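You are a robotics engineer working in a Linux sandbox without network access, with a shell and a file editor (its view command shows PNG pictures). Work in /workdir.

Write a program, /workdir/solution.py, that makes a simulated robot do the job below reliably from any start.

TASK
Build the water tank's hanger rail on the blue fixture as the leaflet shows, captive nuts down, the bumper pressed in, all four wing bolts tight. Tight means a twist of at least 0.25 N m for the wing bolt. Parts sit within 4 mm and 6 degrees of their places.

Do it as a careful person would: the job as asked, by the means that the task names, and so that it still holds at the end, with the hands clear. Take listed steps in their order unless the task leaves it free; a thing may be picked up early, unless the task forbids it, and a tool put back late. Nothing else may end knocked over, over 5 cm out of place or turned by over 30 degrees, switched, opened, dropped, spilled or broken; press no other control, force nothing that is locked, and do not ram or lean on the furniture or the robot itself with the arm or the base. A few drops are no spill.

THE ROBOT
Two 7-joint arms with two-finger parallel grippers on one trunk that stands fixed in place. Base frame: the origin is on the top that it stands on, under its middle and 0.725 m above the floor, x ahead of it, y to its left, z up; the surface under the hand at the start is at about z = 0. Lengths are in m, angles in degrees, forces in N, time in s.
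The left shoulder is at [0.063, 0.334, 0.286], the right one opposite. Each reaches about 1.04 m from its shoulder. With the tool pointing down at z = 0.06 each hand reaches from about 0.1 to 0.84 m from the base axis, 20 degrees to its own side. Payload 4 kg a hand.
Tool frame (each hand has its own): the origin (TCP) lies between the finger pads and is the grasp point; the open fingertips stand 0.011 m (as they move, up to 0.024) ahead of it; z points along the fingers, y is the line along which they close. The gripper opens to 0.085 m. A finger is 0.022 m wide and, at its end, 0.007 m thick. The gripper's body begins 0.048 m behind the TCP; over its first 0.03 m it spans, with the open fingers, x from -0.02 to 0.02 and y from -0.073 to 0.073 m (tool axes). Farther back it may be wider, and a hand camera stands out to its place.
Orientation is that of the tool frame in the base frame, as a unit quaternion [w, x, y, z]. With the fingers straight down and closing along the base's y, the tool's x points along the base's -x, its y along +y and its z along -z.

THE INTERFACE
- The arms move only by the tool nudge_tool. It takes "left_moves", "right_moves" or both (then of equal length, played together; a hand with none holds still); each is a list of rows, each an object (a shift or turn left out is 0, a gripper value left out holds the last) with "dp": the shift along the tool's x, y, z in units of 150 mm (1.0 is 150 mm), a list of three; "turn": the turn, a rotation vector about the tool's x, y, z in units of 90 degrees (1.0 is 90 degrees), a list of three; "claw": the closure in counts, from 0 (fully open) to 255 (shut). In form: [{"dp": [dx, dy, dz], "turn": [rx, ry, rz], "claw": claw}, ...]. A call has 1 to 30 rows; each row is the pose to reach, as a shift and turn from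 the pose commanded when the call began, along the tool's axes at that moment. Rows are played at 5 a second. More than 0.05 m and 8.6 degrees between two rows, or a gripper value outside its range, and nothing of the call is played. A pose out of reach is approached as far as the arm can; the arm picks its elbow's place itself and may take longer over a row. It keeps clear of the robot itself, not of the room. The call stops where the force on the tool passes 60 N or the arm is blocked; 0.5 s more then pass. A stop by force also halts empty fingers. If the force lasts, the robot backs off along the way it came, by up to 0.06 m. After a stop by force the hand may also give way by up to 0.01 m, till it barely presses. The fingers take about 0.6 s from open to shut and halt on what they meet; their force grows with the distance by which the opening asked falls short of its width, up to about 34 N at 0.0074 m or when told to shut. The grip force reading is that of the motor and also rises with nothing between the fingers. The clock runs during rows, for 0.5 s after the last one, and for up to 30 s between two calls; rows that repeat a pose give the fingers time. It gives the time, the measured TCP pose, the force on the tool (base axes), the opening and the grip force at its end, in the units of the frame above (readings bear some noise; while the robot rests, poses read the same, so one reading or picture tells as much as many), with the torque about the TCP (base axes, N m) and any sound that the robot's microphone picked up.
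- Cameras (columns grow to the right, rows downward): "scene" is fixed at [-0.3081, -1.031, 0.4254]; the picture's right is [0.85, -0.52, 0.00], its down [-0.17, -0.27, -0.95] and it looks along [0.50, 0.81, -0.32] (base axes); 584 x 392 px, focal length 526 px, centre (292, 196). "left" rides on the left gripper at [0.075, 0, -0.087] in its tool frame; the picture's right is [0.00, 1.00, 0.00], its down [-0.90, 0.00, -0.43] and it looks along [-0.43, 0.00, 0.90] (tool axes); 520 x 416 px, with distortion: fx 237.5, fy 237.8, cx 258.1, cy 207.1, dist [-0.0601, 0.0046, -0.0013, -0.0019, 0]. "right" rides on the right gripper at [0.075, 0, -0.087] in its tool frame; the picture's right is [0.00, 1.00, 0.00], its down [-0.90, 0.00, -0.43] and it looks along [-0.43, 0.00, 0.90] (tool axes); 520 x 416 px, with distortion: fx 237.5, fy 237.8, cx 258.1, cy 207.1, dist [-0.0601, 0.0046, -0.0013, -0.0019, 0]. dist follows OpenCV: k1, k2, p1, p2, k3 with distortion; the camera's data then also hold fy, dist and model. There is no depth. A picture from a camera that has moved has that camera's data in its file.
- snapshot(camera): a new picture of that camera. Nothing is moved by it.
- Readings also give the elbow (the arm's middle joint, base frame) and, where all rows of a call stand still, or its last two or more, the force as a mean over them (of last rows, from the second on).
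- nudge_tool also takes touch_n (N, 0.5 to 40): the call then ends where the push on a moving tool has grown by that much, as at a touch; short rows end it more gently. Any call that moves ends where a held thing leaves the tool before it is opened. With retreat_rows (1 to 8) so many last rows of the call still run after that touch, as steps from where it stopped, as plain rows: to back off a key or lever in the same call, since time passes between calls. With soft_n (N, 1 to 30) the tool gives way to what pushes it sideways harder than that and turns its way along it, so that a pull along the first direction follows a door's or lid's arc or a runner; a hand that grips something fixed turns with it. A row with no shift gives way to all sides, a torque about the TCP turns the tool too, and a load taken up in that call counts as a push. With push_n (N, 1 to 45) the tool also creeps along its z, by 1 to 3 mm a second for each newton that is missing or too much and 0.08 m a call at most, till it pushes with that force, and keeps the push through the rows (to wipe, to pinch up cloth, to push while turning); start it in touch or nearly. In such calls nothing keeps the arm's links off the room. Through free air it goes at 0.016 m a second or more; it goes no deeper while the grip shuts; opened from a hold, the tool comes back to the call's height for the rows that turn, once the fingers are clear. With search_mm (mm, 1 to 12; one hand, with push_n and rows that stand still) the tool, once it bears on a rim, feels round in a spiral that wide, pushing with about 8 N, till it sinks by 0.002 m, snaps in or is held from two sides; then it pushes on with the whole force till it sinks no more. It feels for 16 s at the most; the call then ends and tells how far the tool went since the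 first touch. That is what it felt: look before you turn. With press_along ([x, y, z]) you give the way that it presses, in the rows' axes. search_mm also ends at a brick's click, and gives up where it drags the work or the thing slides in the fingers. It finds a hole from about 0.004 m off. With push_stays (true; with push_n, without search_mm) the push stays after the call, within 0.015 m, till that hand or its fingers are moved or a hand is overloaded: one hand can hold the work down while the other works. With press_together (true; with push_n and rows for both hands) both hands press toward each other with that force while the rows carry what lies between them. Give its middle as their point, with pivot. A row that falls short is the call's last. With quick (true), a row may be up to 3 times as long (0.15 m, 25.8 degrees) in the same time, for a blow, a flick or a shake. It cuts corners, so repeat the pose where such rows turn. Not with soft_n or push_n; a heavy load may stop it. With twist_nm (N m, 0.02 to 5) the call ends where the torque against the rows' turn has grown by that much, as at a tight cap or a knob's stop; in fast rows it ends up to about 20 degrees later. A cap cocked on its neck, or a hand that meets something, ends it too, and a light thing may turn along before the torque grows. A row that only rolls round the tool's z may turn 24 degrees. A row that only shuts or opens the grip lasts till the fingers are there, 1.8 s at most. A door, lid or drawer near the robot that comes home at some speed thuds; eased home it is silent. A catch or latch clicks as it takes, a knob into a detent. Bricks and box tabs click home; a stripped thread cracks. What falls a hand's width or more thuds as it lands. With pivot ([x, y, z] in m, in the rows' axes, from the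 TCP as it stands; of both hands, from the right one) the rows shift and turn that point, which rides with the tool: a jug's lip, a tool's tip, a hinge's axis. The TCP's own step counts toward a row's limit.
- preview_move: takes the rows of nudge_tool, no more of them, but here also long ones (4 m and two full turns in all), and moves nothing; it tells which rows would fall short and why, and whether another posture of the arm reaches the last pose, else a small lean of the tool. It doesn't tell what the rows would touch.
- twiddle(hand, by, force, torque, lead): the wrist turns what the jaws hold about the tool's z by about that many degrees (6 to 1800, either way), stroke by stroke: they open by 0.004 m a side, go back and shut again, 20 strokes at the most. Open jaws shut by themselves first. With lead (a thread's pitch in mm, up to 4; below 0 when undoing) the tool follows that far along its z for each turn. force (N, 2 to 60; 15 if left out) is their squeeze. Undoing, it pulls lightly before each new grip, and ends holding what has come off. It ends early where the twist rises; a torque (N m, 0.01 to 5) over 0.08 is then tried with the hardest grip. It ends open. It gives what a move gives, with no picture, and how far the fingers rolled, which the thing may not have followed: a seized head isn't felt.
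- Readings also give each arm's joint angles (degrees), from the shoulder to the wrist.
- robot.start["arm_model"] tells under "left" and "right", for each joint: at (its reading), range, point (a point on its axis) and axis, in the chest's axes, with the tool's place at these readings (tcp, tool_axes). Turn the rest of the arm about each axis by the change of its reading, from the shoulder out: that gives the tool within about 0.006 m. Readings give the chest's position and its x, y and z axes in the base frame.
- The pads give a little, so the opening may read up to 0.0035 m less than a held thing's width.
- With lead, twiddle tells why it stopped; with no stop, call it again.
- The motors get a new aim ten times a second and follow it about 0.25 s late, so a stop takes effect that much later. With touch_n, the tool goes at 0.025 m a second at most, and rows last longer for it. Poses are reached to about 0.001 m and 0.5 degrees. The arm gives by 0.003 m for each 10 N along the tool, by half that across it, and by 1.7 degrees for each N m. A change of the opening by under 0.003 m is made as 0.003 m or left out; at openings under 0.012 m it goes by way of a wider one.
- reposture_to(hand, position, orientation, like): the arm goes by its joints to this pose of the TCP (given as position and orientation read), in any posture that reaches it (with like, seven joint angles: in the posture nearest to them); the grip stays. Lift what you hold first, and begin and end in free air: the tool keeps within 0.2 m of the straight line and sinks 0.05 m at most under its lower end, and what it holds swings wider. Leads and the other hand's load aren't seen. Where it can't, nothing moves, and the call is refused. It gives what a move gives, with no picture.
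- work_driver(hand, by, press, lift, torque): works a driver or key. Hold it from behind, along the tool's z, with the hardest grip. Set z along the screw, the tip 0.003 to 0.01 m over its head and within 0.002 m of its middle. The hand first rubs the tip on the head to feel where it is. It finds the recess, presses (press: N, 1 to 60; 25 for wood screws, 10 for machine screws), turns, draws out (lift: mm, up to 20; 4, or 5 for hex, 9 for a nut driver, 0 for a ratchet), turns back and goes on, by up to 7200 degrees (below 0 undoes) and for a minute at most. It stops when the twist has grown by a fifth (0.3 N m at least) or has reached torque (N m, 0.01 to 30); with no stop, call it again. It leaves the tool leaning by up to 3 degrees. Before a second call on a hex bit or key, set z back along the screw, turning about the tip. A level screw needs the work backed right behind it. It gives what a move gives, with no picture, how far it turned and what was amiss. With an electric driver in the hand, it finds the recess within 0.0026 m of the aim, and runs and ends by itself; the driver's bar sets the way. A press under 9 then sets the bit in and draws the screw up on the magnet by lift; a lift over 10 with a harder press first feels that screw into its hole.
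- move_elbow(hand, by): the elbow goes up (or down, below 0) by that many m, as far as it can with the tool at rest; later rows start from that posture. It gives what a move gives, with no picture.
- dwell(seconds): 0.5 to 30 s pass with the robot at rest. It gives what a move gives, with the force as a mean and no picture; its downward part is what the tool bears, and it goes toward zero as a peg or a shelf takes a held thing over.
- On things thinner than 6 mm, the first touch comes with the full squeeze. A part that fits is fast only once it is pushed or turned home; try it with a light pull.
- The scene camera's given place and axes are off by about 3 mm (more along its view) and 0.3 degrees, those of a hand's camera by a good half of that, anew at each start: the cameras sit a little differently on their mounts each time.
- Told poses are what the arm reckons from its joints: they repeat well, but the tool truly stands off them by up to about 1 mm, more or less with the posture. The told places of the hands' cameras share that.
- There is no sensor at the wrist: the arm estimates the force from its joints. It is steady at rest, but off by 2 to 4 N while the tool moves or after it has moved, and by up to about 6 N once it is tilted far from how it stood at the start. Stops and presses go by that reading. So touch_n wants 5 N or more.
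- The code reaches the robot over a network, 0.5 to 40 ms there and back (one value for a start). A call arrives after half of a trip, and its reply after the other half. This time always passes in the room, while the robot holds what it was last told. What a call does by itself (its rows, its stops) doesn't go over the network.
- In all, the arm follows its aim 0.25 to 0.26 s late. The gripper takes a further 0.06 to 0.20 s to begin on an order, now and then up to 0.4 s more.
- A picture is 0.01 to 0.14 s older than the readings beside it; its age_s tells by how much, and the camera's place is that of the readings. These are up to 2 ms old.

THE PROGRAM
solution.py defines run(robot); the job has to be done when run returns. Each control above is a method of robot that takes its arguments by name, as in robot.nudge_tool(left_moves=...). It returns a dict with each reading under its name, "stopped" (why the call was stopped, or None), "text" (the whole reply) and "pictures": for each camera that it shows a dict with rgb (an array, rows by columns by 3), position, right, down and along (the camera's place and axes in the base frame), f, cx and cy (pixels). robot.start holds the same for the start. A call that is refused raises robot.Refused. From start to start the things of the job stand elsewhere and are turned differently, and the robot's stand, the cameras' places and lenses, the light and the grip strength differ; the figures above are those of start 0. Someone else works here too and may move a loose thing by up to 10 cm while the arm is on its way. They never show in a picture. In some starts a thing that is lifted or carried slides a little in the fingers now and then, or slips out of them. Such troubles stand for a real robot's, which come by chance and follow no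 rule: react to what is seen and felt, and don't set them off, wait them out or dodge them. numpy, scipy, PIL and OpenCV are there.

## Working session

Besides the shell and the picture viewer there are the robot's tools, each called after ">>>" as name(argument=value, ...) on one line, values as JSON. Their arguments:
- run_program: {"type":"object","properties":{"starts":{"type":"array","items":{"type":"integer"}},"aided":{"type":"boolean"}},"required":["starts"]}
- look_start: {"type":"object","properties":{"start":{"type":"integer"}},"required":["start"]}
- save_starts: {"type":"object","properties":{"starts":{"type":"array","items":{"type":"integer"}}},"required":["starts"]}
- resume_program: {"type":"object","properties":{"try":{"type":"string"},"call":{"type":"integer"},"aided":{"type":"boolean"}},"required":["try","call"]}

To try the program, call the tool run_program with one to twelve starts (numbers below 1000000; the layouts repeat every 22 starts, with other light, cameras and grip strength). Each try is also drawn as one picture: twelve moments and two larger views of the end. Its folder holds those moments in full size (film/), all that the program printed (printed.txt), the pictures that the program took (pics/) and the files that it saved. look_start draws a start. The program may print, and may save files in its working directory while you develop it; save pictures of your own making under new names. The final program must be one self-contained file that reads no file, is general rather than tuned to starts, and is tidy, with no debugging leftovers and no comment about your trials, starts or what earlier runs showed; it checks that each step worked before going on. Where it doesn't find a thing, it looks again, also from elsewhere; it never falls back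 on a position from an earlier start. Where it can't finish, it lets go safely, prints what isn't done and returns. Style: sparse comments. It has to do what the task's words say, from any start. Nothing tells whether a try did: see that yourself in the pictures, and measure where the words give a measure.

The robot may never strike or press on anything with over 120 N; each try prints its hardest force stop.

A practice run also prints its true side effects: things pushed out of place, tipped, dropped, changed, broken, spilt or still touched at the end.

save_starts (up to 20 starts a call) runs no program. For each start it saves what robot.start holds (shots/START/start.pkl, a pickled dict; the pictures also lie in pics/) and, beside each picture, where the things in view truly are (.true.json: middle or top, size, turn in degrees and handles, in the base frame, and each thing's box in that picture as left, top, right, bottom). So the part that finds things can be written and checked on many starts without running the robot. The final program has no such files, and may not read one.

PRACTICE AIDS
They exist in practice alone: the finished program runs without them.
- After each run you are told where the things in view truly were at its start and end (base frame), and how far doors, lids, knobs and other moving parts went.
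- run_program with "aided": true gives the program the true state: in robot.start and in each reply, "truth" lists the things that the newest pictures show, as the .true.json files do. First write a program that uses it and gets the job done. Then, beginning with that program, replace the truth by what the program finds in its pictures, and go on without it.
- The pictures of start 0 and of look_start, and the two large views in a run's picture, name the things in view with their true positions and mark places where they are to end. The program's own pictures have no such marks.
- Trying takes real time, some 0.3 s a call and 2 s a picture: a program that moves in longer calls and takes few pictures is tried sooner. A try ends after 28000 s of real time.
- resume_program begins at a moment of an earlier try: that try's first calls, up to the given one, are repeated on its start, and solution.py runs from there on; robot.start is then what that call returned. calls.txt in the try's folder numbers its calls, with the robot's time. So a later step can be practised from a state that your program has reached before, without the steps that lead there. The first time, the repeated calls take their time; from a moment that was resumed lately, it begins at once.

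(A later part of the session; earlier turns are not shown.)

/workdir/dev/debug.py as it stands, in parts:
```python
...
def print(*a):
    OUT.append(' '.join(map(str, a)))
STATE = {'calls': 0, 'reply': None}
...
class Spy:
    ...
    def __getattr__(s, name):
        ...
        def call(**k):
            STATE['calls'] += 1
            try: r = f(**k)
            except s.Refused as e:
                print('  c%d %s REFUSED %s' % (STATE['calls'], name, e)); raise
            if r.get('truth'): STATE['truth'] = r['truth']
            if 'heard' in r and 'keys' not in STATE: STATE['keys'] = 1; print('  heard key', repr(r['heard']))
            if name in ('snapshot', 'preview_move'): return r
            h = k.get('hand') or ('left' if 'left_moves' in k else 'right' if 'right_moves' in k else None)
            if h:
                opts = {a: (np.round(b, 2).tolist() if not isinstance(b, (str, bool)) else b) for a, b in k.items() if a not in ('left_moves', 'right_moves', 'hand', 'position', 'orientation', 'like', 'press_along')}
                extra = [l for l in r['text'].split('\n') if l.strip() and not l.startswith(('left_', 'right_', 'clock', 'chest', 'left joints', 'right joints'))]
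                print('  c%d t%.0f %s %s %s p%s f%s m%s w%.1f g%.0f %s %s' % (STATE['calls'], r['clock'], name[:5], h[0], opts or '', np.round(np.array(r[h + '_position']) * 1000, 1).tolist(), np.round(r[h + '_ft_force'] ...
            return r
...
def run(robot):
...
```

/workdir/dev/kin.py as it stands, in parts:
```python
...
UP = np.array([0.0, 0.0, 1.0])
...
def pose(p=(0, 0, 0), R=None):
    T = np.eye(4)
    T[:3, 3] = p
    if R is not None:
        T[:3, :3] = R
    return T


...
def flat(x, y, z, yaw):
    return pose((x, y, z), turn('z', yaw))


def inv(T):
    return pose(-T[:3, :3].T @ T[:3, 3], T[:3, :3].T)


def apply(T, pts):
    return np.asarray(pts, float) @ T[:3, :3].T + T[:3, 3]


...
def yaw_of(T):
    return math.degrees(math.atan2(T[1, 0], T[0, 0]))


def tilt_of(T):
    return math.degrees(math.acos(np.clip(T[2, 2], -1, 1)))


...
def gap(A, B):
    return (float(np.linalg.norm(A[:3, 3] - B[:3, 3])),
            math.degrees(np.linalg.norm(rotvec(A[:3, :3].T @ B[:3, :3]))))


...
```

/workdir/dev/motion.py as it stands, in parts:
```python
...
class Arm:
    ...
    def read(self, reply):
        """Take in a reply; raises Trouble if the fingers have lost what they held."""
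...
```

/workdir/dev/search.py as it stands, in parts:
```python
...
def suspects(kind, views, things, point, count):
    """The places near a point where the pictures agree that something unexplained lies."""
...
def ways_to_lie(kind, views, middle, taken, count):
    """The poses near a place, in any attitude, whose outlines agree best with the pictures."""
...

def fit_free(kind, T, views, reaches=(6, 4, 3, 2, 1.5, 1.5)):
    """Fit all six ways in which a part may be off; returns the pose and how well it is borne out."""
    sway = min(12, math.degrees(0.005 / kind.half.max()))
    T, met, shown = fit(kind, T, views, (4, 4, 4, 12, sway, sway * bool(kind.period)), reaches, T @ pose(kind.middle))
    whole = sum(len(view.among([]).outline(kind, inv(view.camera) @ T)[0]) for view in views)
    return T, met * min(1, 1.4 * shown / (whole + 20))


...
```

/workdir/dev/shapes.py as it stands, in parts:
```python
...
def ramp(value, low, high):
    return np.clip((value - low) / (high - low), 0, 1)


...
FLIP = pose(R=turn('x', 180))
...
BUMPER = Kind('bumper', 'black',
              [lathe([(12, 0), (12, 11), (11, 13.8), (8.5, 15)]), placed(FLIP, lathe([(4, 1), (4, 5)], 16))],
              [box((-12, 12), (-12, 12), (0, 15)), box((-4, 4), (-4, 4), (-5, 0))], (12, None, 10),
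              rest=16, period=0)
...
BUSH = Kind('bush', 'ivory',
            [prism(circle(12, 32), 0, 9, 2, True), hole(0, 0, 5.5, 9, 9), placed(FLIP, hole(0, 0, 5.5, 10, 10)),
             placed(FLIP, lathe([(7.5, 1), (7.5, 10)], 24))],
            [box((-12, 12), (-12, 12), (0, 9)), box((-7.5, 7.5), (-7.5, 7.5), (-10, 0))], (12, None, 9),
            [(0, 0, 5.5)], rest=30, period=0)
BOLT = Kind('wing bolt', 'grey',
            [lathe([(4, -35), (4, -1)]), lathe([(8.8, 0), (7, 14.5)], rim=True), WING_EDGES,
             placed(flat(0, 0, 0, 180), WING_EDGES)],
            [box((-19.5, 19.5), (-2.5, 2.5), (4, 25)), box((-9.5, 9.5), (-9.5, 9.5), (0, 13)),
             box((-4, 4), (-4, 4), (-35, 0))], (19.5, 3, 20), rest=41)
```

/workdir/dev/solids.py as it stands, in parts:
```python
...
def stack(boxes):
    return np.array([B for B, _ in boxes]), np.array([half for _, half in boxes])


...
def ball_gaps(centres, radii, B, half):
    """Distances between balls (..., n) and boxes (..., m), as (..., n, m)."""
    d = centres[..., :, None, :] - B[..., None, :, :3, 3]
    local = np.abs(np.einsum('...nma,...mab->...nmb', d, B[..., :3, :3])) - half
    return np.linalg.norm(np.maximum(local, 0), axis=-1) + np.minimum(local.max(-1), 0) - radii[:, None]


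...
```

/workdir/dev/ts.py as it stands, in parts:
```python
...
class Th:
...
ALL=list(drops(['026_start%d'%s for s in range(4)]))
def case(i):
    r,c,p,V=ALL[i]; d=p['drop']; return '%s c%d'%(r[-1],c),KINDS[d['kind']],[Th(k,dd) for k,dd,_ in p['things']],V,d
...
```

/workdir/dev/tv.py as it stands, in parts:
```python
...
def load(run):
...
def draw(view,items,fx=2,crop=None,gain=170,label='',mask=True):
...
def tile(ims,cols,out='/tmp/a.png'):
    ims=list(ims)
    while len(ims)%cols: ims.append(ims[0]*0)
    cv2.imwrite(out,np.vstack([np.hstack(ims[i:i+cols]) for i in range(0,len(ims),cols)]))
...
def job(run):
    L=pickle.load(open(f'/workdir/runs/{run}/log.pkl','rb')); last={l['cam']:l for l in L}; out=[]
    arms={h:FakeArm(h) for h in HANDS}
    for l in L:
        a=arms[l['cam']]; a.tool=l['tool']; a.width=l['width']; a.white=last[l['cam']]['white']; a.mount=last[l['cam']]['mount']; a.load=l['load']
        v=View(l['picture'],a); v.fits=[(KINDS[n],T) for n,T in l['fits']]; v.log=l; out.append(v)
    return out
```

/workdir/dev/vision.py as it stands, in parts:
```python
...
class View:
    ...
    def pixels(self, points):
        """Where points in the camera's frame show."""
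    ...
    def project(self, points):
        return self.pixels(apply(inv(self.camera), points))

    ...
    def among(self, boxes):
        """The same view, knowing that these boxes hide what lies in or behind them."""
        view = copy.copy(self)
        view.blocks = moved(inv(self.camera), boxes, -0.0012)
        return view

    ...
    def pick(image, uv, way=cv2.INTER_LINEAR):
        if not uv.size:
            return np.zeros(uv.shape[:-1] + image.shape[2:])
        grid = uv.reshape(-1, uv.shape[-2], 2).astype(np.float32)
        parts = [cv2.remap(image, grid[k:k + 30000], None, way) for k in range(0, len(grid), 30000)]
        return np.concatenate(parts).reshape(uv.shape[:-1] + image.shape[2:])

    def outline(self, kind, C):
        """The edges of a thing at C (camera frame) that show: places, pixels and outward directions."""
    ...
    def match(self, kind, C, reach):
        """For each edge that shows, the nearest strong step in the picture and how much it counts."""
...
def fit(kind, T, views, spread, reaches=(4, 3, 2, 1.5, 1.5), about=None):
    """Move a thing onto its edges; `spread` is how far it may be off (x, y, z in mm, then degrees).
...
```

```bash
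cd /workdir; sed -n '384,396p' runs/027_start2/out.txt | cut -c1-175; grep "p7[2-9]\] \(refit\|susp\|found\)" runs/027_start2/out.txt | cut -c1-175; python3 - <<'E'
import glob,re
for kind in ('anchor plate','rail','bumper','pad','bracket','bush','wing bolt'):
    v=[]
    for f in sorted(glob.glob('/workdir/runs/02[57]_*/out.txt')):
        cur=None
        for l in open(f):
            m=re.search(r'\] plan (.*?) (left|right)',l)
            if m: cur=m.group(1)
            m=re.search(r'\] short (\S+)',l)
            if m and cur==kind: v.append(round(float(m.group(1))*1000,1))
    print(kind,sorted(v))
E
```

```text
  c341 t702 nudge r  p[217.9, -171.2, 198.0] f[2.0, 2.0, -2.0] m[-0.41, 0.27, 0.13] w4.4 g28  
  c342 t710 repos r  p[212.8, 347.6, 209.8] f[-0.0, 1.0, -0.0] m[-0.27, -0.01, 0.09] w4.4 g29  
  c343 t711 nudge r  p[212.4, 348.3, 169.1] f[-2.0, 2.0, 0.0] m[-0.35, -0.12, 0.15] w4.4 g29  
* [c344 p61] refit wing bolt (208.9 351.1 127.0|-29.9 t1.0) d(-0.4 1.0 0.4|0.6 1.0 0.0) met 0.74 n68 truth-est[0.2 -0.2 1.0 y-0 t1]
* [c344 p61] refit wing bolt (209.3 350.9 128.3|-29.9 t0.6) d(0.0 0.8 1.7|0.3 0.6 -0.0) met 0.76 n65 truth-est[-0.3 0.1 -0.3 y-0 t1]
* [c344 p61] refit bush (208.0 348.9 61.0|-15.0 t0.0) d(-1.7 -0.8 0.0|0.0 0.0 0.0) met 0.95 n65 truth-est[1.0 1.1 0.5 y4 t0]
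  c345 t712 nudge r {'touch_n': 10} p[211.9, 346.9, 152.0] f[-1.0, 1.0, 1.0] m[-0.25, -0.11, 0.12] w4.4 g29  
  c346 t713 nudge r {'touch_n': 10} p[211.0, 347.2, 152.9] f[-2.0, 2.0, -0.0] m[-0.22, -0.18, 0.2] w4.4 g29  
  c347 t718 nudge r {'touch_n': 8} p[211.3, 348.0, 122.5] f[-0.0, 1.0, 3.0] m[-0.24, -0.07, 0.17] w4.4 g29 STOP stopped in row 19 (right hand): the force on the tool changed b
* [c347 p61] short 0.0020
  c348 t718 nudge r  p[210.9, 347.4, 122.3] f[-0.0, 1.0, 2.0] m[-0.26, 0.02, 0.17] w14.1 g0  
  c349 t720 nudge r  p[210.9, 347.3, 167.5] f[-1.0, 2.0, -1.0] m[-0.32, 0.04, 0.14] w14.1 g0  
* [c350 p62] refit wing bolt (212.6 350.1 78.1|-30.1 t0.1) d(2.8 0.4 0.1|-0.1 -0.1 -0.1) met 0.72 n110 truth-est[-0.6 -0.1 1.9 y1 t8]
* [c415 p72] refit wing bolt (209.0 80.5 77.9|45.4 t0.5) d(-0.6 0.7 -0.1|-0.4 0.3 0.4) met 0.69 n88 truth-est[1.0 89.6 0.1 y90 t0]
* [c415 p72] refit wing bolt (212.2 351.1 78.6|-30.4 t0.6) d(2.4 1.4 0.6|-0.1 0.6 -0.4) met 0.42 n85 truth-est[1.8 -1.1 1.4 y0 t12]
* [c415 p72] refit wing bolt (210.2 259.5 77.7|119.7 t0.7) d(0.5 -0.2 -0.3|-0.7 0.1 -0.3) met 0.90 n103 truth-est[-0.2 0.5 0.3 y0 t0]
* [c415 p72] refit wing bolt (209.7 170.7 77.6|134.5 t0.5) d(0.1 1.0 -0.4|0.5 0.0 -0.5) met 0.92 n101 truth-est[0.3 -0.8 0.4 y1 t0]
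* [c418 p73] refit wing bolt (208.4 350.1 78.1|-30.6 t0.3) d(-1.4 0.4 0.1|0.1 -0.3 -0.6) met 0.48 n102 truth-est[5.6 -0.1 1.9 y1 t12]
* [c429 p76] suspect wing bolt (214.6 349.9 79.8|150.4 t11.2) met 0.65 views 3 truth-est[0.3 0.2 0.1 y-0 t12]
* [c439 p79] found wing bolt (218.0 350.0 79.2|152.2 t0.0) met 0.56 views 3 truth-est[-4.0 0.0 0.8 y-2 t12]
* [c439 p79] suspect wing bolt (231.7 386.0 28.4|-54.4 t48.9) met 0.48 views 3 truth-est[-20.6 -38.3 49.9 y24 t12]
anchor plate [0.0, 1.2, 1.3, 1.3, 1.4, 1.4, 1.5, 1.5, 1.6, 1.6, 1.6, 1.7, 1.7, 1.7, 1.7, 1.7, 1.7, 1.8, 1.8, 1.8, 1.8, 1.8, 1.8, 1.8, 1.8, 1.8, 1.8, 1.9, 1.9, 1.9, 1.9, 1.9, 1.9, 1.9, 2.0, 2.0, 2.1, 2.1, 2.2, 2.2, 2.2, 2.3, 2.3, 2.3, 2.4, 2.4, 2.4, 2.4, 2.5, 2.5, 2.5, 2.5, 2.6, 2.6, 2.6, 2.6, 2.9, 8.1, 8.5, 8.7]
rail [1.6, 1.7, 1.7, 1.8, 2.0, 2.0, 2.0, 2.2, 2.2, 2.2, 2.3, 2.5, 2.6, 2.8]
bumper [1.2, 1.3, 1.3, 1.3, 1.4, 1.4, 2.4, 2.4, 3.5, 4.2, 4.8, 5.3, 6.8]
pad [1.1, 1.3, 1.3, 1.3, 1.4, 1.5, 1.6, 1.6, 1.7, 1.8, 1.9, 1.9, 1.9, 2.0, 2.0, 2.0, 2.2, 2.2, 2.5, 2.6, 2.6, 3.2, 12.5, 12.7, 16.2, 17.2]
bracket [1.2, 1.2, 1.3, 1.3, 1.4, 1.5, 1.6, 1.6, 1.6, 1.7, 1.7, 1.7, 1.8, 1.8, 1.9, 2.0, 2.0, 2.0, 2.1, 2.1, 2.2, 2.2, 2.3, 2.3, 2.4, 2.7]
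bush [1.3, 1.5, 1.5, 1.5, 1.5, 1.6, 1.7, 1.7, 1.7, 1.7, 1.8, 1.8, 1.8, 1.8, 1.8, 1.9, 2.0, 2.0, 2.1, 2.1, 2.1, 2.1, 2.1, 2.1, 2.2, 2.2, 2.2, 2.2, 2.2, 2.2, 2.3, 2.3, 2.3, 2.3, 2.3, 2.4, 2.4, 2.5, 2.6, 2.7, 2.7, 2.8, 2.8, 4.7, 4.7, 5.6, 5.7, 5.8, 5.8, 9.5, 9.7, 10.0]
wing bolt [-0.9, -0.8, -0.7, -0.6, -0.5, -0.4, -0.4, -0.4, -0.3, -0.3, -0.3, -0.3, -0.3, -0.2, -0.2, -0.2, -0.2, -0.2, -0.2, -0.2, -0.1, -0.1, -0.1, -0.1, -0.1, -0.1, -0.1, 0.0, 0.0, 0.0, 0.0, 0.0, 0.1, 0.1, 0.1, 0.2, 0.2, 0.5, 2.0, 2.2, 2.9, 3.1, 4.5, 5.4, 21.9, 33.4]
```

```bash
cd /workdir; grep "suspect\|found" runs/027_start6/out.txt | cut -c1-100 | head -12; cat dev/pv.py dev/ts.py dev/dr.py; python3 dev/pv.py 027_start6 "[64,65,66,70,71,72]" 1 3
```

```text
  c81 reposture_to REFUSED it found no way there; nothing moved
* [c81 p17] BACK the right arm refused a move: it found no way there; nothing moved
* [c89 p19] TROUBLE the right arm refused a move: it found no way there; nothing moved
* [c381 p66] suspect bush (111.2 -22.6 74.3|-12.9 t117.5) met 0.86 views 3 truth-est[228.4 50.7 -63.
* [c394 p69] found bush (129.5 -31.2 62.7|-18.5 t71.2) met 0.27 views 3 truth-est[211.0 59.0 -51.6 y
* [c394 p69] suspect bush (338.4 30.8 9.9|117.1 t106.6) met 0.64 views 3 truth-est[1.7 -3.2 1.0 y80 
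* [c409 p72] suspect bush (162.4 186.2 59.4|25.2 t96.7) met 0.61 views 3 truth-est[47.1 73.6 1.6 y50
* [c422 p75] found bush (178.2 176.2 54.6|-5.0 t101.6) met 0.56 views 3 truth-est[31.3 83.8 6.3 y80 
* [c422 p75] suspect bush (151.7 189.9 67.7|31.5 t113.7) met 0.54 views 3 truth-est[57.9 69.9 -6.9 y
* [c432 p78] found bush (169.4 171.5 50.9|-23.2 t72.6) met 0.50 views 3 truth-est[41.1 88.5 10.2 y-8
* [c444 p81] suspect bush (339.2 27.9 11.2|120.2 t89.5) met 0.66 views 3 truth-est[0.6 0.6 -0.2 y77 
* [c446 p81] suspect bush (339.3 28.0 11.6|110.3 t89.3) met 0.66 views 3 truth-est[0.5 0.5 -0.6 y87 
"""pv.py RUN "[idx]" scale cols [crop w,h] [nofit]: pictures of a job run with their fits"""
exec(open('/workdir/dev/tv.py').read())
V=job(sys.argv[1]); fx=float(sys.argv[3]); ims=[]
crop=eval(sys.argv[5]) if len(sys.argv)>5 else None
for i in eval(sys.argv[2]):
    ims.append(draw(V[i],[] if len(sys.argv)>6 else V[i].fits,fx,crop and ((260,crop[2] if len(crop)>2 else 215),*crop[:2]),label='p%d c%d'%(i,V[i].log['call']),mask=False))
tile(ims,int(sys.argv[4]))
import os; os.environ['OMP_NUM_THREADS']='1'
exec(open('/workdir/dev/dr.py').read().split("if __name__")[0])
cv2.setNumThreads(1)
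KL = [FIXTURE, RACK, BOARD, BLOCK, *CARTONS, LEAFLET, PLATE, RAIL, BUMPER, PAD, BRACKET, BUSH, BOLT]
class Th:
    def __init__(s,k,d): s.kind=KL[k]; s.T=d['T']; s.boxes=[] if d['lost'] else moved(s.T,s.kind.boxes)
ALL=list(drops(['026_start%d'%s for s in range(4)]))
def case(i):
    r,c,p,V=ALL[i]; d=p['drop']; return '%s c%d'%(r[-1],c),KINDS[d['kind']],[Th(k,dd) for k,dd,_ in p['things']],V,d
if __name__=='__main__':
    ims=[]
    for i in range(len(ALL)):
        name,kind,things,V,d=case(i)
        S=suspects(kind,V[:2],things,d['at'][:3,3]*(1,1,0),12)
        t=d['truth'] and np.array(d['truth']['centre'])
        print(i,name,kind.name,len(S),None if t is None else [(k,np.round((s-t)*1000).tolist()) for k,s in enumerate(S) if np.linalg.norm(s-t)<0.028])
        if i in eval(sys.argv[1]):
            v=V[1]; a=draw(v,[],1,mask=False,label=name); a=(a*0.6).astype(np.uint8); a[...,2]=np.maximum(a[...,2],np.clip(unexplained(v,kind,things)*255,0,255))
            for k,s in enumerate(S): cv2.putText(a,str(k),tuple(v.project(s).astype(int)),0,0.4,(0,255,0),1)
            ims.append(a)
    tile(ims,3)
exec(open('/workdir/dev/tv.py').read())
def drops(runs):
    for r in runs:
        V=job(r); P=pickle.load(open(f'/workdir/runs/{r}/points.pkl','rb'))
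        for c,p in P.items():
            if 'drop' in p: yield r,c,p,[V[i] for i in p['drop']['pics']]
if __name__=='__main__':
    ims=[]
    for r,c,p,V in drops(sys.argv[1:]):
        d=p['drop']
        if d['truth']:
            v=V[-1]; uv=v.project(np.array(d['truth']['centre']))
            ims.append(draw(v,[],1.6,(uv,130,110),label='%s c%d'%(r[-1],c),mask=False))
    tile(ims,9)
```

View /tmp/a.png

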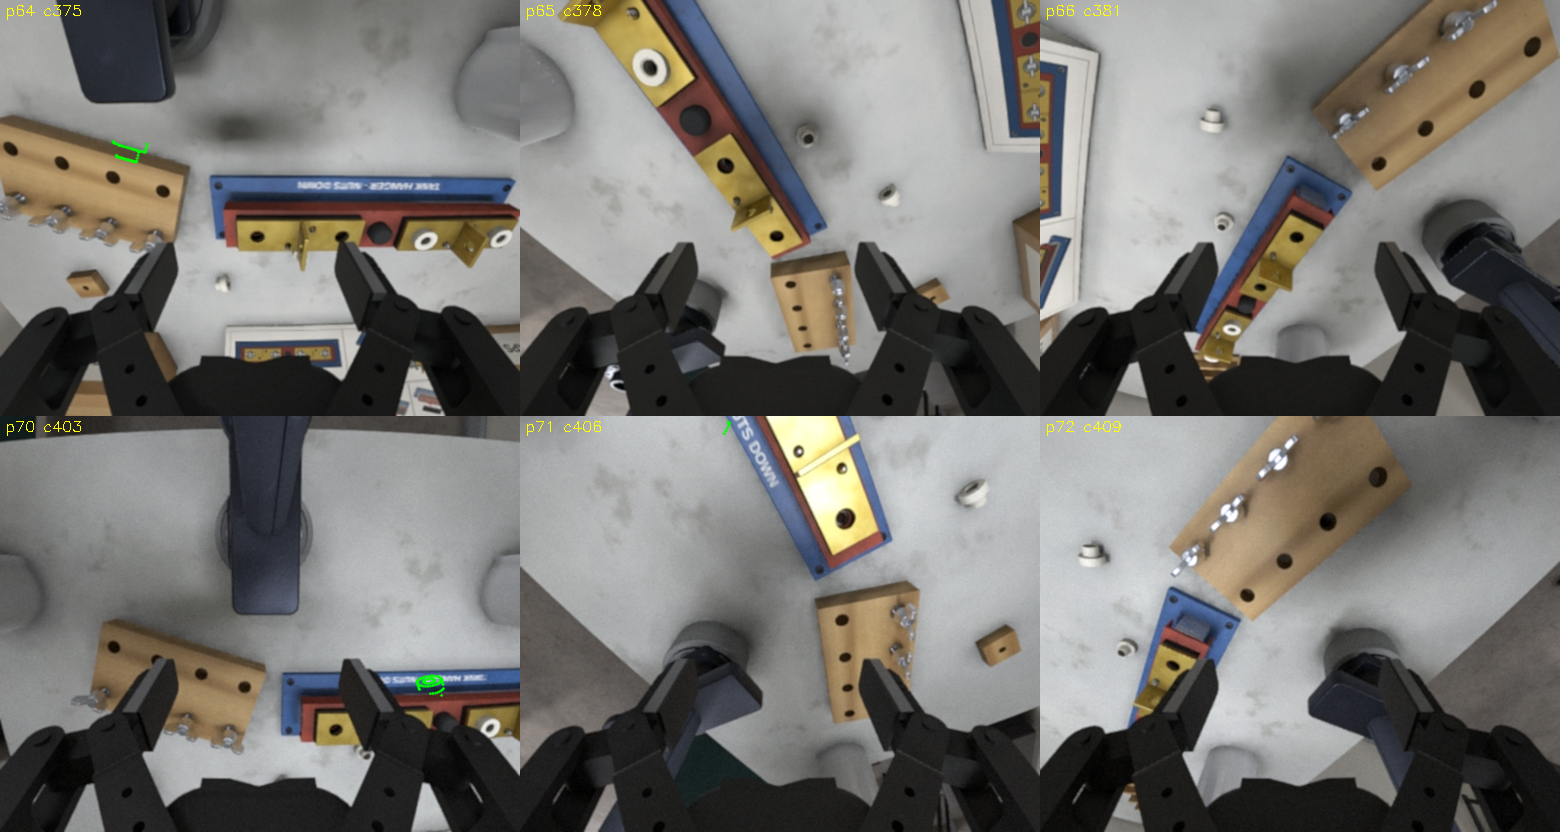

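```bash
cd /workdir; python3 - <<'E'
import re
s=open('dev/debug.py').read()
s=s.replace("""                print('  c%d %s REFUSED %s' % (STATE['calls'], name, e)); raise""","""                STATE['calls'] -= 1; print('  c%d %s REFUSED %s' % (STATE['calls'], name, e)); raise""")
open('dev/debug.py','w').write(s)
s=open('dev/search.py').read()
a=s.index('def fit_free')
s=s[:a]+'''def borne(kind, T, things):
    """Whether the table or a known thing lies right under a part."""
    points = apply(T, kind.edges[:, 0])
    if points[:, 2].min() < 0.004:
        return points[:, 2].min() > -0.005
    boxes = stack([b for thing in things for b in thing.boxes])
    above, below = (ball_gaps(points + dz * UP, np.zeros(len(points)), *boxes).min(1) < 0 for dz in (0.003, -0.004))
    return (below & ~above).sum() > 1


def evidence(kind, T, views):
    """How well the pictures bear out a part at T, by its edges and by its colour; two of them have to."""
    shares, weights = [], []
    for view in views:
        C = inv(view.camera) @ T
        places, uv, out, trust = view.match(kind, C, 1.5)
        if len(trust) > 7:
            miss = ((view.pixels(apply(C, places)) - uv) * out).sum(1) - 0.2
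            colour = kind.colour(view.pick(view.rgb, (uv - 1.5 * out)[:, None])).mean()
            shares.append((np.minimum(1, 2 * trust) * (np.abs(miss) < 1)).mean() * ramp(colour, 0.2, 0.7))
            weights.append(min(1, 1.4 * len(trust) / (len(view.among([]).outline(kind, C)[0]) + 5)))
    return float(np.dot(shares, weights) / max(sum(weights), 1.6))


def fit_free(kind, T, views, reaches=(6, 4, 3, 2, 1.5, 1.5)):
    """Fit all six ways in which a part may be off."""
    sway = min(12, math.degrees(0.005 / kind.half.max()))
    return fit(kind, T, views, (4, 4, 4, 12, sway, sway * bool(kind.period)), reaches, T @ pose(kind.middle))[0]


def locate(kind, views, things, middle, guesses=()):
    """The pose near a place that the pictures bear out best, other than that of a known part, and how well."""
    views = [view.among([b for t in things for b in t.boxes if gap(t.T, pose(middle))[0] < 0.25]) for view in views]
    known = [apply(t.T, kind.middle) for t in things if t.kind is kind]
    poses = [fit_free(kind, T, views) for T in [*guesses, *ways_to_lie(kind, views, middle, known, 30)]]
    fits = [(T, evidence(kind, T, views)) for T in poses if borne(kind, T, things)
            and all(np.linalg.norm(apply(T, kind.middle) - p) > 0.012 for p in known)]
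    T, met = max(fits, key=lambda f: f[1], default=(pose(middle), 0))
    if abs(T[2, 2]) > 0.99:
        level = flat(*apply(T, kind.middle), yaw_of(T)) @ (np.eye(4) if T[2, 2] > 0 else FLIP) @ pose(-kind.middle)
        level = fit(kind, level, views, (2, 2, 2, 0, 0, 3 * bool(kind.period)))[0]
        if evidence(kind, level, views) > met - 0.04:
            return level, met
    return T, met
'''
open('dev/search.py','w').write(s)
E
cat dev/tv.py | head -30
cat > dev/ts2.py <<'E'
exec(open('/workdir/dev/ts.py').read().split("if __name__=='__main__':\n    ims=[]\n    for i in range(len(ALL))")[0])
import multiprocessing as mp
CASES=[]
for i in range(len(ALL)):
    name,kind,things,V,d=case(i)
    if d['truth']: CASES.append((name,kind,things,V[:2],d['at'][:3,3]*(1,1,0),[d['truth']]))
def add(run,cp,kind,groups):
    V=job(run); P=pickle.load(open(f'/workdir/runs/{run}/points.pkl','rb'))[cp]
    things=[Th(k,dd) for k,dd,_ in P['things'] if not dd['lost']]
    for g,pt in groups:
        tr=[t for t in V[g[-1]].log['truth'] if kind.name in t['name'] and (t['tilt']>5)]
        CASES.append(('%s p%d'%(run[-1],g[0]),kind,things,[V[i] for i in g],np.array(pt),tr))
add('027_start6',371,BUSH,[((64,65,66),(0.21,0.08,0)),((70,71,72),(0.1,0,0)),((79,80,81),(0.33,0,0))])
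add('027_start2',418,BOLT,[((74,75,76),(0.21,0.35,0)),((77,78,79),(0.21,0.35,0))])
def one(i):
    name,kind,things,V,pt,tr=CASES[i]
    out=[]
    for k,s in enumerate(suspects(kind,V,things,pt,10)):
        T,met=locate(kind,V,things,s); mid=apply(T,kind.middle)
        t=min(tr,key=lambda t:np.linalg.norm(mid-t['centre'])); ok=np.linalg.norm(mid-t['centre'])<0.008
        out.append((met,'%s%.2f#%d'%('*' if ok else '',met,k)+('(t%.0f/%d)'%(tilt_of(T),t['tilt']) if ok else '')))
    return '%s %s: %s'%(name,kind.name[:6],' '.join(o for _,o in sorted(out,reverse=True)[:4]))
with mp.Pool(2) as p:
    for r in p.imap(one,range(len(CASES))): print(r,flush=True)
E
time python3 dev/ts2.py
```

```text
"""offline harness for the vision code"""
import pickle, json, sys, time
src=''.join(open(f'/workdir/dev/{n}.py').read() for n in ('kin','solids','shapes','vision','search'))
exec(src)
class FakeArm:
    def __init__(s,name): s.name=name; s.white=None; s.mount=np.eye(4); s.load=[]
def load(run):
    L=pickle.load(open(f'/workdir/runs/{run}/log.pkl','rb'))
    arms={h:FakeArm(h) for h in HANDS}; out=[]
    for l in L:
        if isinstance(l,tuple):
            p=l[2]; cam=l[1]
            if cam=='scene': out.append(None); continue
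            a=arms[cam]
            if len(l)>4: a.tool,_,a.width=l[4][cam]
            else:
                u,_,vt=np.linalg.svd(np.array([p[k] for k in ('right','down','along')],float).T)
                a.tool=pose(p['position'],u@vt)@inv(CAMERA); a.width=0.085
        else:
            a=arms[l['cam']]; a.tool=l['tool']; a.width=l['width']; p=l['picture']
        out.append(View(p,a))
    return out
def truth(s):
    th={}
    for c in ['scene','right','left']:
        for t in json.load(open(f'/workdir/shots/{s}/pics/000_{c}.true.json'))['things']: th[(t['name'],tuple(t['centre']))]=t
    return list(th.values())
def draw(view,items,fx=2,crop=None,gain=170,label='',mask=True):
    a=np.clip(view.rgb[:,:,::-1]*gain,0,255)
    if mask: a=a+(1-view.clear[...,None])*np.array([40,0,0])
0 c99 wing b: 0.79#5 0.71#6 *0.68#0(t115/101) 0.60#3
0 c128 bush: *1.00#5(t0/0) *1.00#3(t0/0) 0.78#4 0.77#6
0 c155 bush: *0.86#0(t85/90) *0.80#3(t98/90) 0.76#8 0.66#4
0 c172 anchor: *0.96#2(t12/0) *0.95#0(t12/0) *0.94#6(t18/0) 0.94#3
0 c199 anchor: 0.89#5 0.87#1 0.84#0 *0.68#2(t44/50)
0 c224 anchor: 0.99#5 0.98#3 *0.98#8(t16/0) *0.97#0(t10/0)
0 c242 bracke: *0.97#1(t0/0) *0.90#5(t14/0) 0.52#2 0.45#3
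0 c261 pad: 0.74#0 0.58#3 0.56#2 0.29#5
0 c286 wing b: *0.76#2(t22/0) *0.74#8(t0/0) 0.74#3 0.69#9
0 c314 wing b: 0.75#4 0.73#7 0.73#2 *0.71#6(t0/0)
1 c90 wing b: 0.87#1 0.86#4 0.79#3 0.69#7
1 c128 bush: *1.00#8(t0/0) *1.00#7(t11/0) *1.00#5(t11/0) *1.00#2(t11/0)
1 c151 bush: *0.69#6(t13/180) *0.65#1(t20/180) 0.56#8 0.46#3
1 c169 anchor: *0.94#4(t13/0) *0.94#0(t16/0) *0.92#5(t17/0) 0.86#2
1 c186 anchor: *0.98#2(t152/151) *0.98#6(t152/151) 0.93#4 0.93#9
1 c203 anchor: *0.98#8(t166/165) *0.98#5(t166/165) 0.94#4 0.91#3
1 c235 pad: *1.00#0(t0/0) 0.64#9 0.63#2 0.61#4
1 c259 wing b: *0.90#3(t16/0) 0.71#4 0.52#1 0.49#2
1 c283 wing b: 0.90#3 0.90#6 0.89#9 0.86#4
1 c304 bush: 0.86#6 *0.74#9(t66/60) 0.66#5 0.00#8
1 c321 bush: 0.83#0 0.75#9 0.61#6 0.00#8
2 c91 wing b: 0.80#2 *0.80#3(t0/0) 0.72#0 0.72#4
2 c118 wing b: *0.72#3(t126/25) 0.69#9 0.67#0 0.66#1
2 c138 bush: 0.95#6 0.87#7 0.71#0 0.63#2
2 c162 bush: *1.00#2(t0/0) *1.00#1(t0/0) *0.99#0(t0/0) 0.66#8
2 c179 anchor: *0.93#2(t17/0) *0.92#0(t12/0) *0.91#3(t9/0) 0.72#7
2 c196 anchor: 0.98#4 0.97#3 0.97#9 *0.96#5(t15/0)
2 c229 pad: *1.00#1(t0/0) 0.59#2 0.59#4 0.00#3
2 c255 wing b: 0.90#1 0.72#4 0.61#7 0.56#6
2 c272 wing b: 0.85#9 *0.80#2(t129/120) 0.75#1 0.62#4
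2 c296 bush: 1.00#8 1.00#7 *1.00#1(t0/0) *1.00#0(t0/0)
2 c319 bush: 1.00#7 *0.97#2(t16/0) *0.97#6(t15/0) *0.96#4(t0/0)
3 c104 wing b: *0.81#0(t18/0) 0.65#1 0.63#7 0.61#3
3 c129 bush: *1.00#9(t0/0) *1.00#0(t4/0) *0.98#1(t9/0) *0.98#8(t13/0)
3 c153 bush: 1.00#5 1.00#3 *0.89#1(t88/90) *0.84#0(t90/90)
3 c173 anchor: *0.96#5(t0/0) *0.96#2(t14/0) *0.95#3(t20/0) 0.88#6
6 p64 bush: *0.65#0(t107/90) *0.63#2(t106/90) *0.61#9(t90/90) *0.53#3(t105/180)
6 p70 bush: 0.52#3 0.29#9 0.27#8 0.15#2
6 p79 bush: *0.70#0(t89/90) *0.70#5(t89/90) *0.64#1(t103/180) *0.53#6(t56/180)
2 p74 wing b: *0.66#3(t14/12) 0.27#2 0.26#9 0.25#7
2 p77 wing b: 0.38#6 0.25#3 0.18#7 0.18#5
real	6m25.171s
user	11m20.223s
sys	0m3.345s
```

```bash
cd /workdir; cat dev/drop.py | head -40; cat > dev/ts3.py <<'E'
exec(open('/workdir/dev/ts2.py').read().split("def one")[0])
def one(i):
    name,kind,things,V,pt,tr=CASES[i]
    out=[locate(kind,V,things,s) for s in suspects(kind,V,things,pt,10)]
    return sorted(out,key=lambda f:-f[1])[0]
want=[i for i,c in enumerate(CASES) if c[0] in sys.argv[1].split(',')]
with mp.Pool(2) as p: R=p.map(one,want)
ims=[]
for i,(T,met) in zip(want,R):
    name,kind,things,V,pt,tr=CASES[i]
    print(name,kind.name,'%.2f'%met,np.round(apply(T,kind.middle)*1000),round(tilt_of(T)),[(t['centre'],t['tilt']) for t in tr])
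    for v in V[:2]:
        ims.append(draw(v,[(kind,T)],2.2,(v.project(apply(T,kind.middle)),100,90),label=name,mask=False))
tile(ims,6)
E
sed -n 30,65p dev/tv.py; python3 dev/ts3.py "0 c99,0 c199,1 c90,1 c283,1 c321,2 c138,2 c196,2 c255,2 p77"
```

```text
def resumed_drop(cell):
    rng = np.random.default_rng(int(abs(cell.of(RAIL)[0].T[0, 3]) * 1e5))
    todo = [(st, t) for st in STEPS for t in cell.of(st.kind)]
    pick = lambda kind, n: [x for x in todo if x[0].kind is kind][:n]
    todo = pick(BUMPER, 1) + pick(BOLT, 2) + pick(BUSH, 2) + pick(PLATE, 3) + pick(BRACKET, 1) + pick(PAD, 1) + pick(BOLT, 4)[2:] + pick(BUSH, 4)[2:]
    for st, thing in todo:
        try:
            goal = cell.fixture.T @ pose((rng.choice(st.places) / 1000, 0, st.height / 1000))
            plan = plan_direct(cell, [thing], [goal]) or plan_relay(cell, thing, [goal])
            if not plan: continue
            take(cell, plan); arm = plan.arm
            u = rng.random()
            if u < 0.5: arm.line(shifted(arm.tool, rng.uniform(0, 0.06) * UP))
            else:
                arm.rise(); arm.line(shifted(arm.tool, (goal - arm.tool)[:3, 3] * (1, 1, 0) * rng.uniform(0.1, 0.7)))
            at = thing.T.copy()
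            arm.held = None; thing.lost = True
            arm.play([{'claw': 0, 'dp': [rng.uniform(-.1, .1), 0, 0]}, {}, {}])
            before = STATE['truth']
            first = len(LOG)
            for yaws in ((0, 180), (90, 270)):
                with contextlib.suppress(Trouble): cell.any_view(at[:3, 3] * (1, 1, 0), 0.3, yaws)
            known = [apply(t.T, (0, 0, 0)) for t in cell.of(thing.kind) if not t.lost] + STATE.setdefault(thing.kind.name, [])
            c = [t for l in LOG[first:] for t in l['truth'] if thing.kind.name in t['name'] and all(np.linalg.norm(np.array(t['centre']) - k) > 0.012 for k in known)]
            t = min(c, key=lambda t: np.linalg.norm(np.array(t['centre']) - at[:3, 3]), default=None)
            if t:
                STATE[thing.kind.name].append(np.array(t['centre']))
                for yaws in ((0, 180), (90, 270)):
                    with contextlib.suppress(Trouble): cell.any_view(np.array(t['centre']), 0.2, yaws)
            print('* DROP', thing.kind.name, fmt(at), 'over source' if u < 0.5 else 'on way', list(range(first, len(LOG))), t and (t['centre'], t['yaw'], t['tilt']))
            checkpoint(cell)
            POINTS[STATE['calls']]['drop'] = dict(kind=thing.kind.name, at=at, pics=list(range(first, len(LOG))), truth=t)
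        except Trouble as why:
            print('* TROUBLE', why)
            stand_clear(cell)
def _run(robot):
    cell = Cell(robot); cell.survey(); checkpoint(cell); resumed_drop(cell); stand_clear(cell)
    if mask: a=a+(1-view.clear[...,None])*np.array([40,0,0])
    a=np.ascontiguousarray(cv2.resize(np.clip(a,0,255).astype(np.uint8),None,fx=fx,fy=fx,interpolation=cv2.INTER_CUBIC))
    for kind,T in items:
        _,uv,out=view.outline(kind,inv(view.camera)@T)
        for u in (uv+0.5)*fx-0.5: cv2.circle(a,(int(round(u[0]*16)),int(round(u[1]*16))),12,(0,255,0),-1,cv2.LINE_AA,4)
    if crop is not None:
        c,w,h=crop
        a=cv2.getRectSubPix(a,(int(w*fx),int(h*fx)),(float(c[0]*fx),float(c[1]*fx)))
    cv2.putText(a,label,(5,15),0,0.5,(0,255,255),1)
    return a
def tile(ims,cols,out='/tmp/a.png'):
    ims=list(ims)
    while len(ims)%cols: ims.append(ims[0]*0)
    cv2.imwrite(out,np.vstack([np.hstack(ims[i:i+cols]) for i in range(0,len(ims),cols)]))
def fmt(T): return '(%.1f %.1f %.1f | %.1f t%.1f)'%(*(T[:3,3]*1000),wrap(yaw_of(T)+90,180)-90,tilt_of(T))
def calibrated(run):
    V=load(run)
    c=[(spot(FIXTURE,v,0,(0.18,-0.22),(0.24,0.25),1),v) for v in V[:2]]
    (sc,T),v=max(((a[0],v) for a,v in c if a),key=lambda a:a[0][0])
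    T,met,n=fit(FIXTURE,T,[v],(5,5,0,0,0,5))
    calibrate(V[6:10],T); W,_=calibrate(V[10:14],T)
    return V,W
def nearest(th,name,T):
    c=[t for t in th if name in t['name']]
    if not c: return '?'
    t=min(c,key=lambda t:np.hypot(*(np.array(t['centre'][:2])-T[:2,3])))
    d=(T[:2,3]-t['centre'][:2])*1000
    return '[%.1f %.1f %.1f]'%(*d,wrap(yaw_of(T)-t['yaw'],180)) if np.hypot(*d)<15 else '[-]'
KINDS = {k.name:k for k in [FIXTURE, RACK, BOARD, BLOCK, LEAFLET, PLATE, RAIL, BUMPER, PAD, BRACKET, BUSH, BOLT]}
def job(run):
    L=pickle.load(open(f'/workdir/runs/{run}/log.pkl','rb')); last={l['cam']:l for l in L}; out=[]
    arms={h:FakeArm(h) for h in HANDS}
    for l in L:
        a=arms[l['cam']]; a.tool=l['tool']; a.width=l['width']; a.white=last[l['cam']]['white']; a.mount=last[l['cam']]['mount']; a.load=l['load']
        v=View(l['picture'],a); v.fits=[(KINDS[n],T) for n,T in l['fits']]; v.log=l; out.append(v)
    return out
0 c99 wing bolt 0.79 [ 139. -469.   59.] 0 [([0.154, -0.365, 0.011], 101)]
0 c199 anchor plate 0.89 [171. 100.  19.] 0 [([0.104, 0.102, 0.034], 50)]
1 c90 wing bolt 0.87 [ 184. -157.   25.] 0 [([0.185, -0.154, 0.06], 0)]
1 c283 wing bolt 0.90 [239. -56.  25.] 19 [([0.237, -0.062, 0.036], 0)]
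1 c321 bush 0.83 [176.  29.   7.] 73 [([0.176, 0.03, 0.02], 65)]
2 c138 bush 0.95 [54. -8.  9.] 19 [([0.147, -0.03, 0.011], 90)]
2 c196 anchor plate 0.98 [127. 467.  13.] 8 [([0.171, 0.546, 0.021], 0)]
2 c255 wing bolt 0.90 [ 218. -129.   25.] 23 [([0.22, -0.121, 0.036], 0)]
2 p77 wing bolt 0.38 [174. 394.  30.] 169 [([0.214, 0.35, 0.075], 12)]
```

View /tmp/a.png

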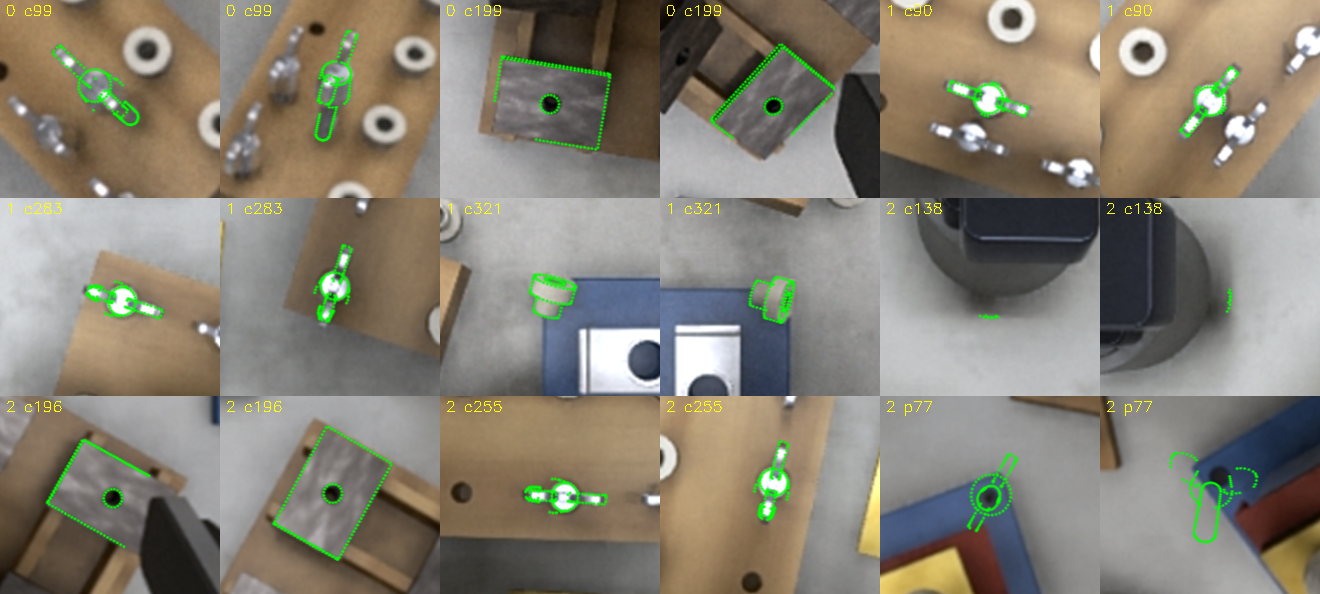

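```bash
cd /workdir; cat > /tmp/b.py <<'E'
exec(open('/workdir/dev/tv.py').read())
V=job('027_start4'); T=pose((0.2093,0.2147,0.049)); o=[]
for i,v in enumerate(V[32:],32):
    uv=v.project(T[:3,3]+0.012*UP)
    if v.pick(v.clear,uv[None,None])[0,0]>0.9: o.append('p%d:%.1f'%(i,BUMPER.colour(v.pick(v.rgb,(uv+np.array([[3,0],[-3,0],[0,3],[0,-3]]))[None])).mean()))
print(' '.join(o))
E
python3 /tmp/b.py; grep "\] plan\|short" runs/027_start4/out.txt | sed -n '11,40p' | cut -c1-46 | paste - -
```

```text
p32:1.0 p37:1.0 p38:1.0 p39:1.0 p41:0.5 p42:1.0 p44:1.0 p45:1.0 p46:1.0 p48:1.0 p49:1.0 p51:1.0 p52:1.0 p54:1.0 p55:1.0 p57:1.0 p58:1.0 p59:1.0 p61:1.0 p62:1.0 p64:1.0 p65:1.0 p67:1.0 p68:0.0 p69:0.0 p71:0.0 p72:0.0 p73:0.1 p74:0.0 p75:0.0 p76:0.5 p77:0.2 p78:0.0 p79:0.0
* [c152 p29] plan bumper right lean 0 grip 24 	* [c167 p31] short 0.0014
* [c171 p32] plan pad left lean -37 grip 40 fr	* [c190 p34] short 0.0022
* [c193 p35] plan pad left lean -12 grip 40 fr	* [c213 p37] short 0.0020
* [c220 p39] plan bracket right lean 0 grip 4 	* [c237 p41] short 0.0015
* [c240 p42] plan bracket right lean 0 grip 4 	* [c254 p44] short 0.0016
* [c262 p46] plan bush right lean -12 grip 24 	* [c277 p48] short 0.0021
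* [c280 p49] plan bush left lean -12 grip 24 f	* [c299 p51] short 0.0022
* [c302 p52] plan bush right lean 0 grip 24 fr	* [c321 p54] short 0.0017
* [c324 p55] plan bush left lean 0 grip 24 fro	* [c343 p57] short 0.0021
* [c350 p59] plan wing bolt right lean -12 gri	* [c367 p61] short -0.0001
* [c370 p62] plan wing bolt right lean 0 grip 	* [c384 p64] short -0.0003
* [c387 p65] plan wing bolt left lean 0 grip 4	* [c404 p67] short 0.0022
* [c410 p69] plan wing bolt right lean 0 grip 	* [c427 p71] short -0.0001
```

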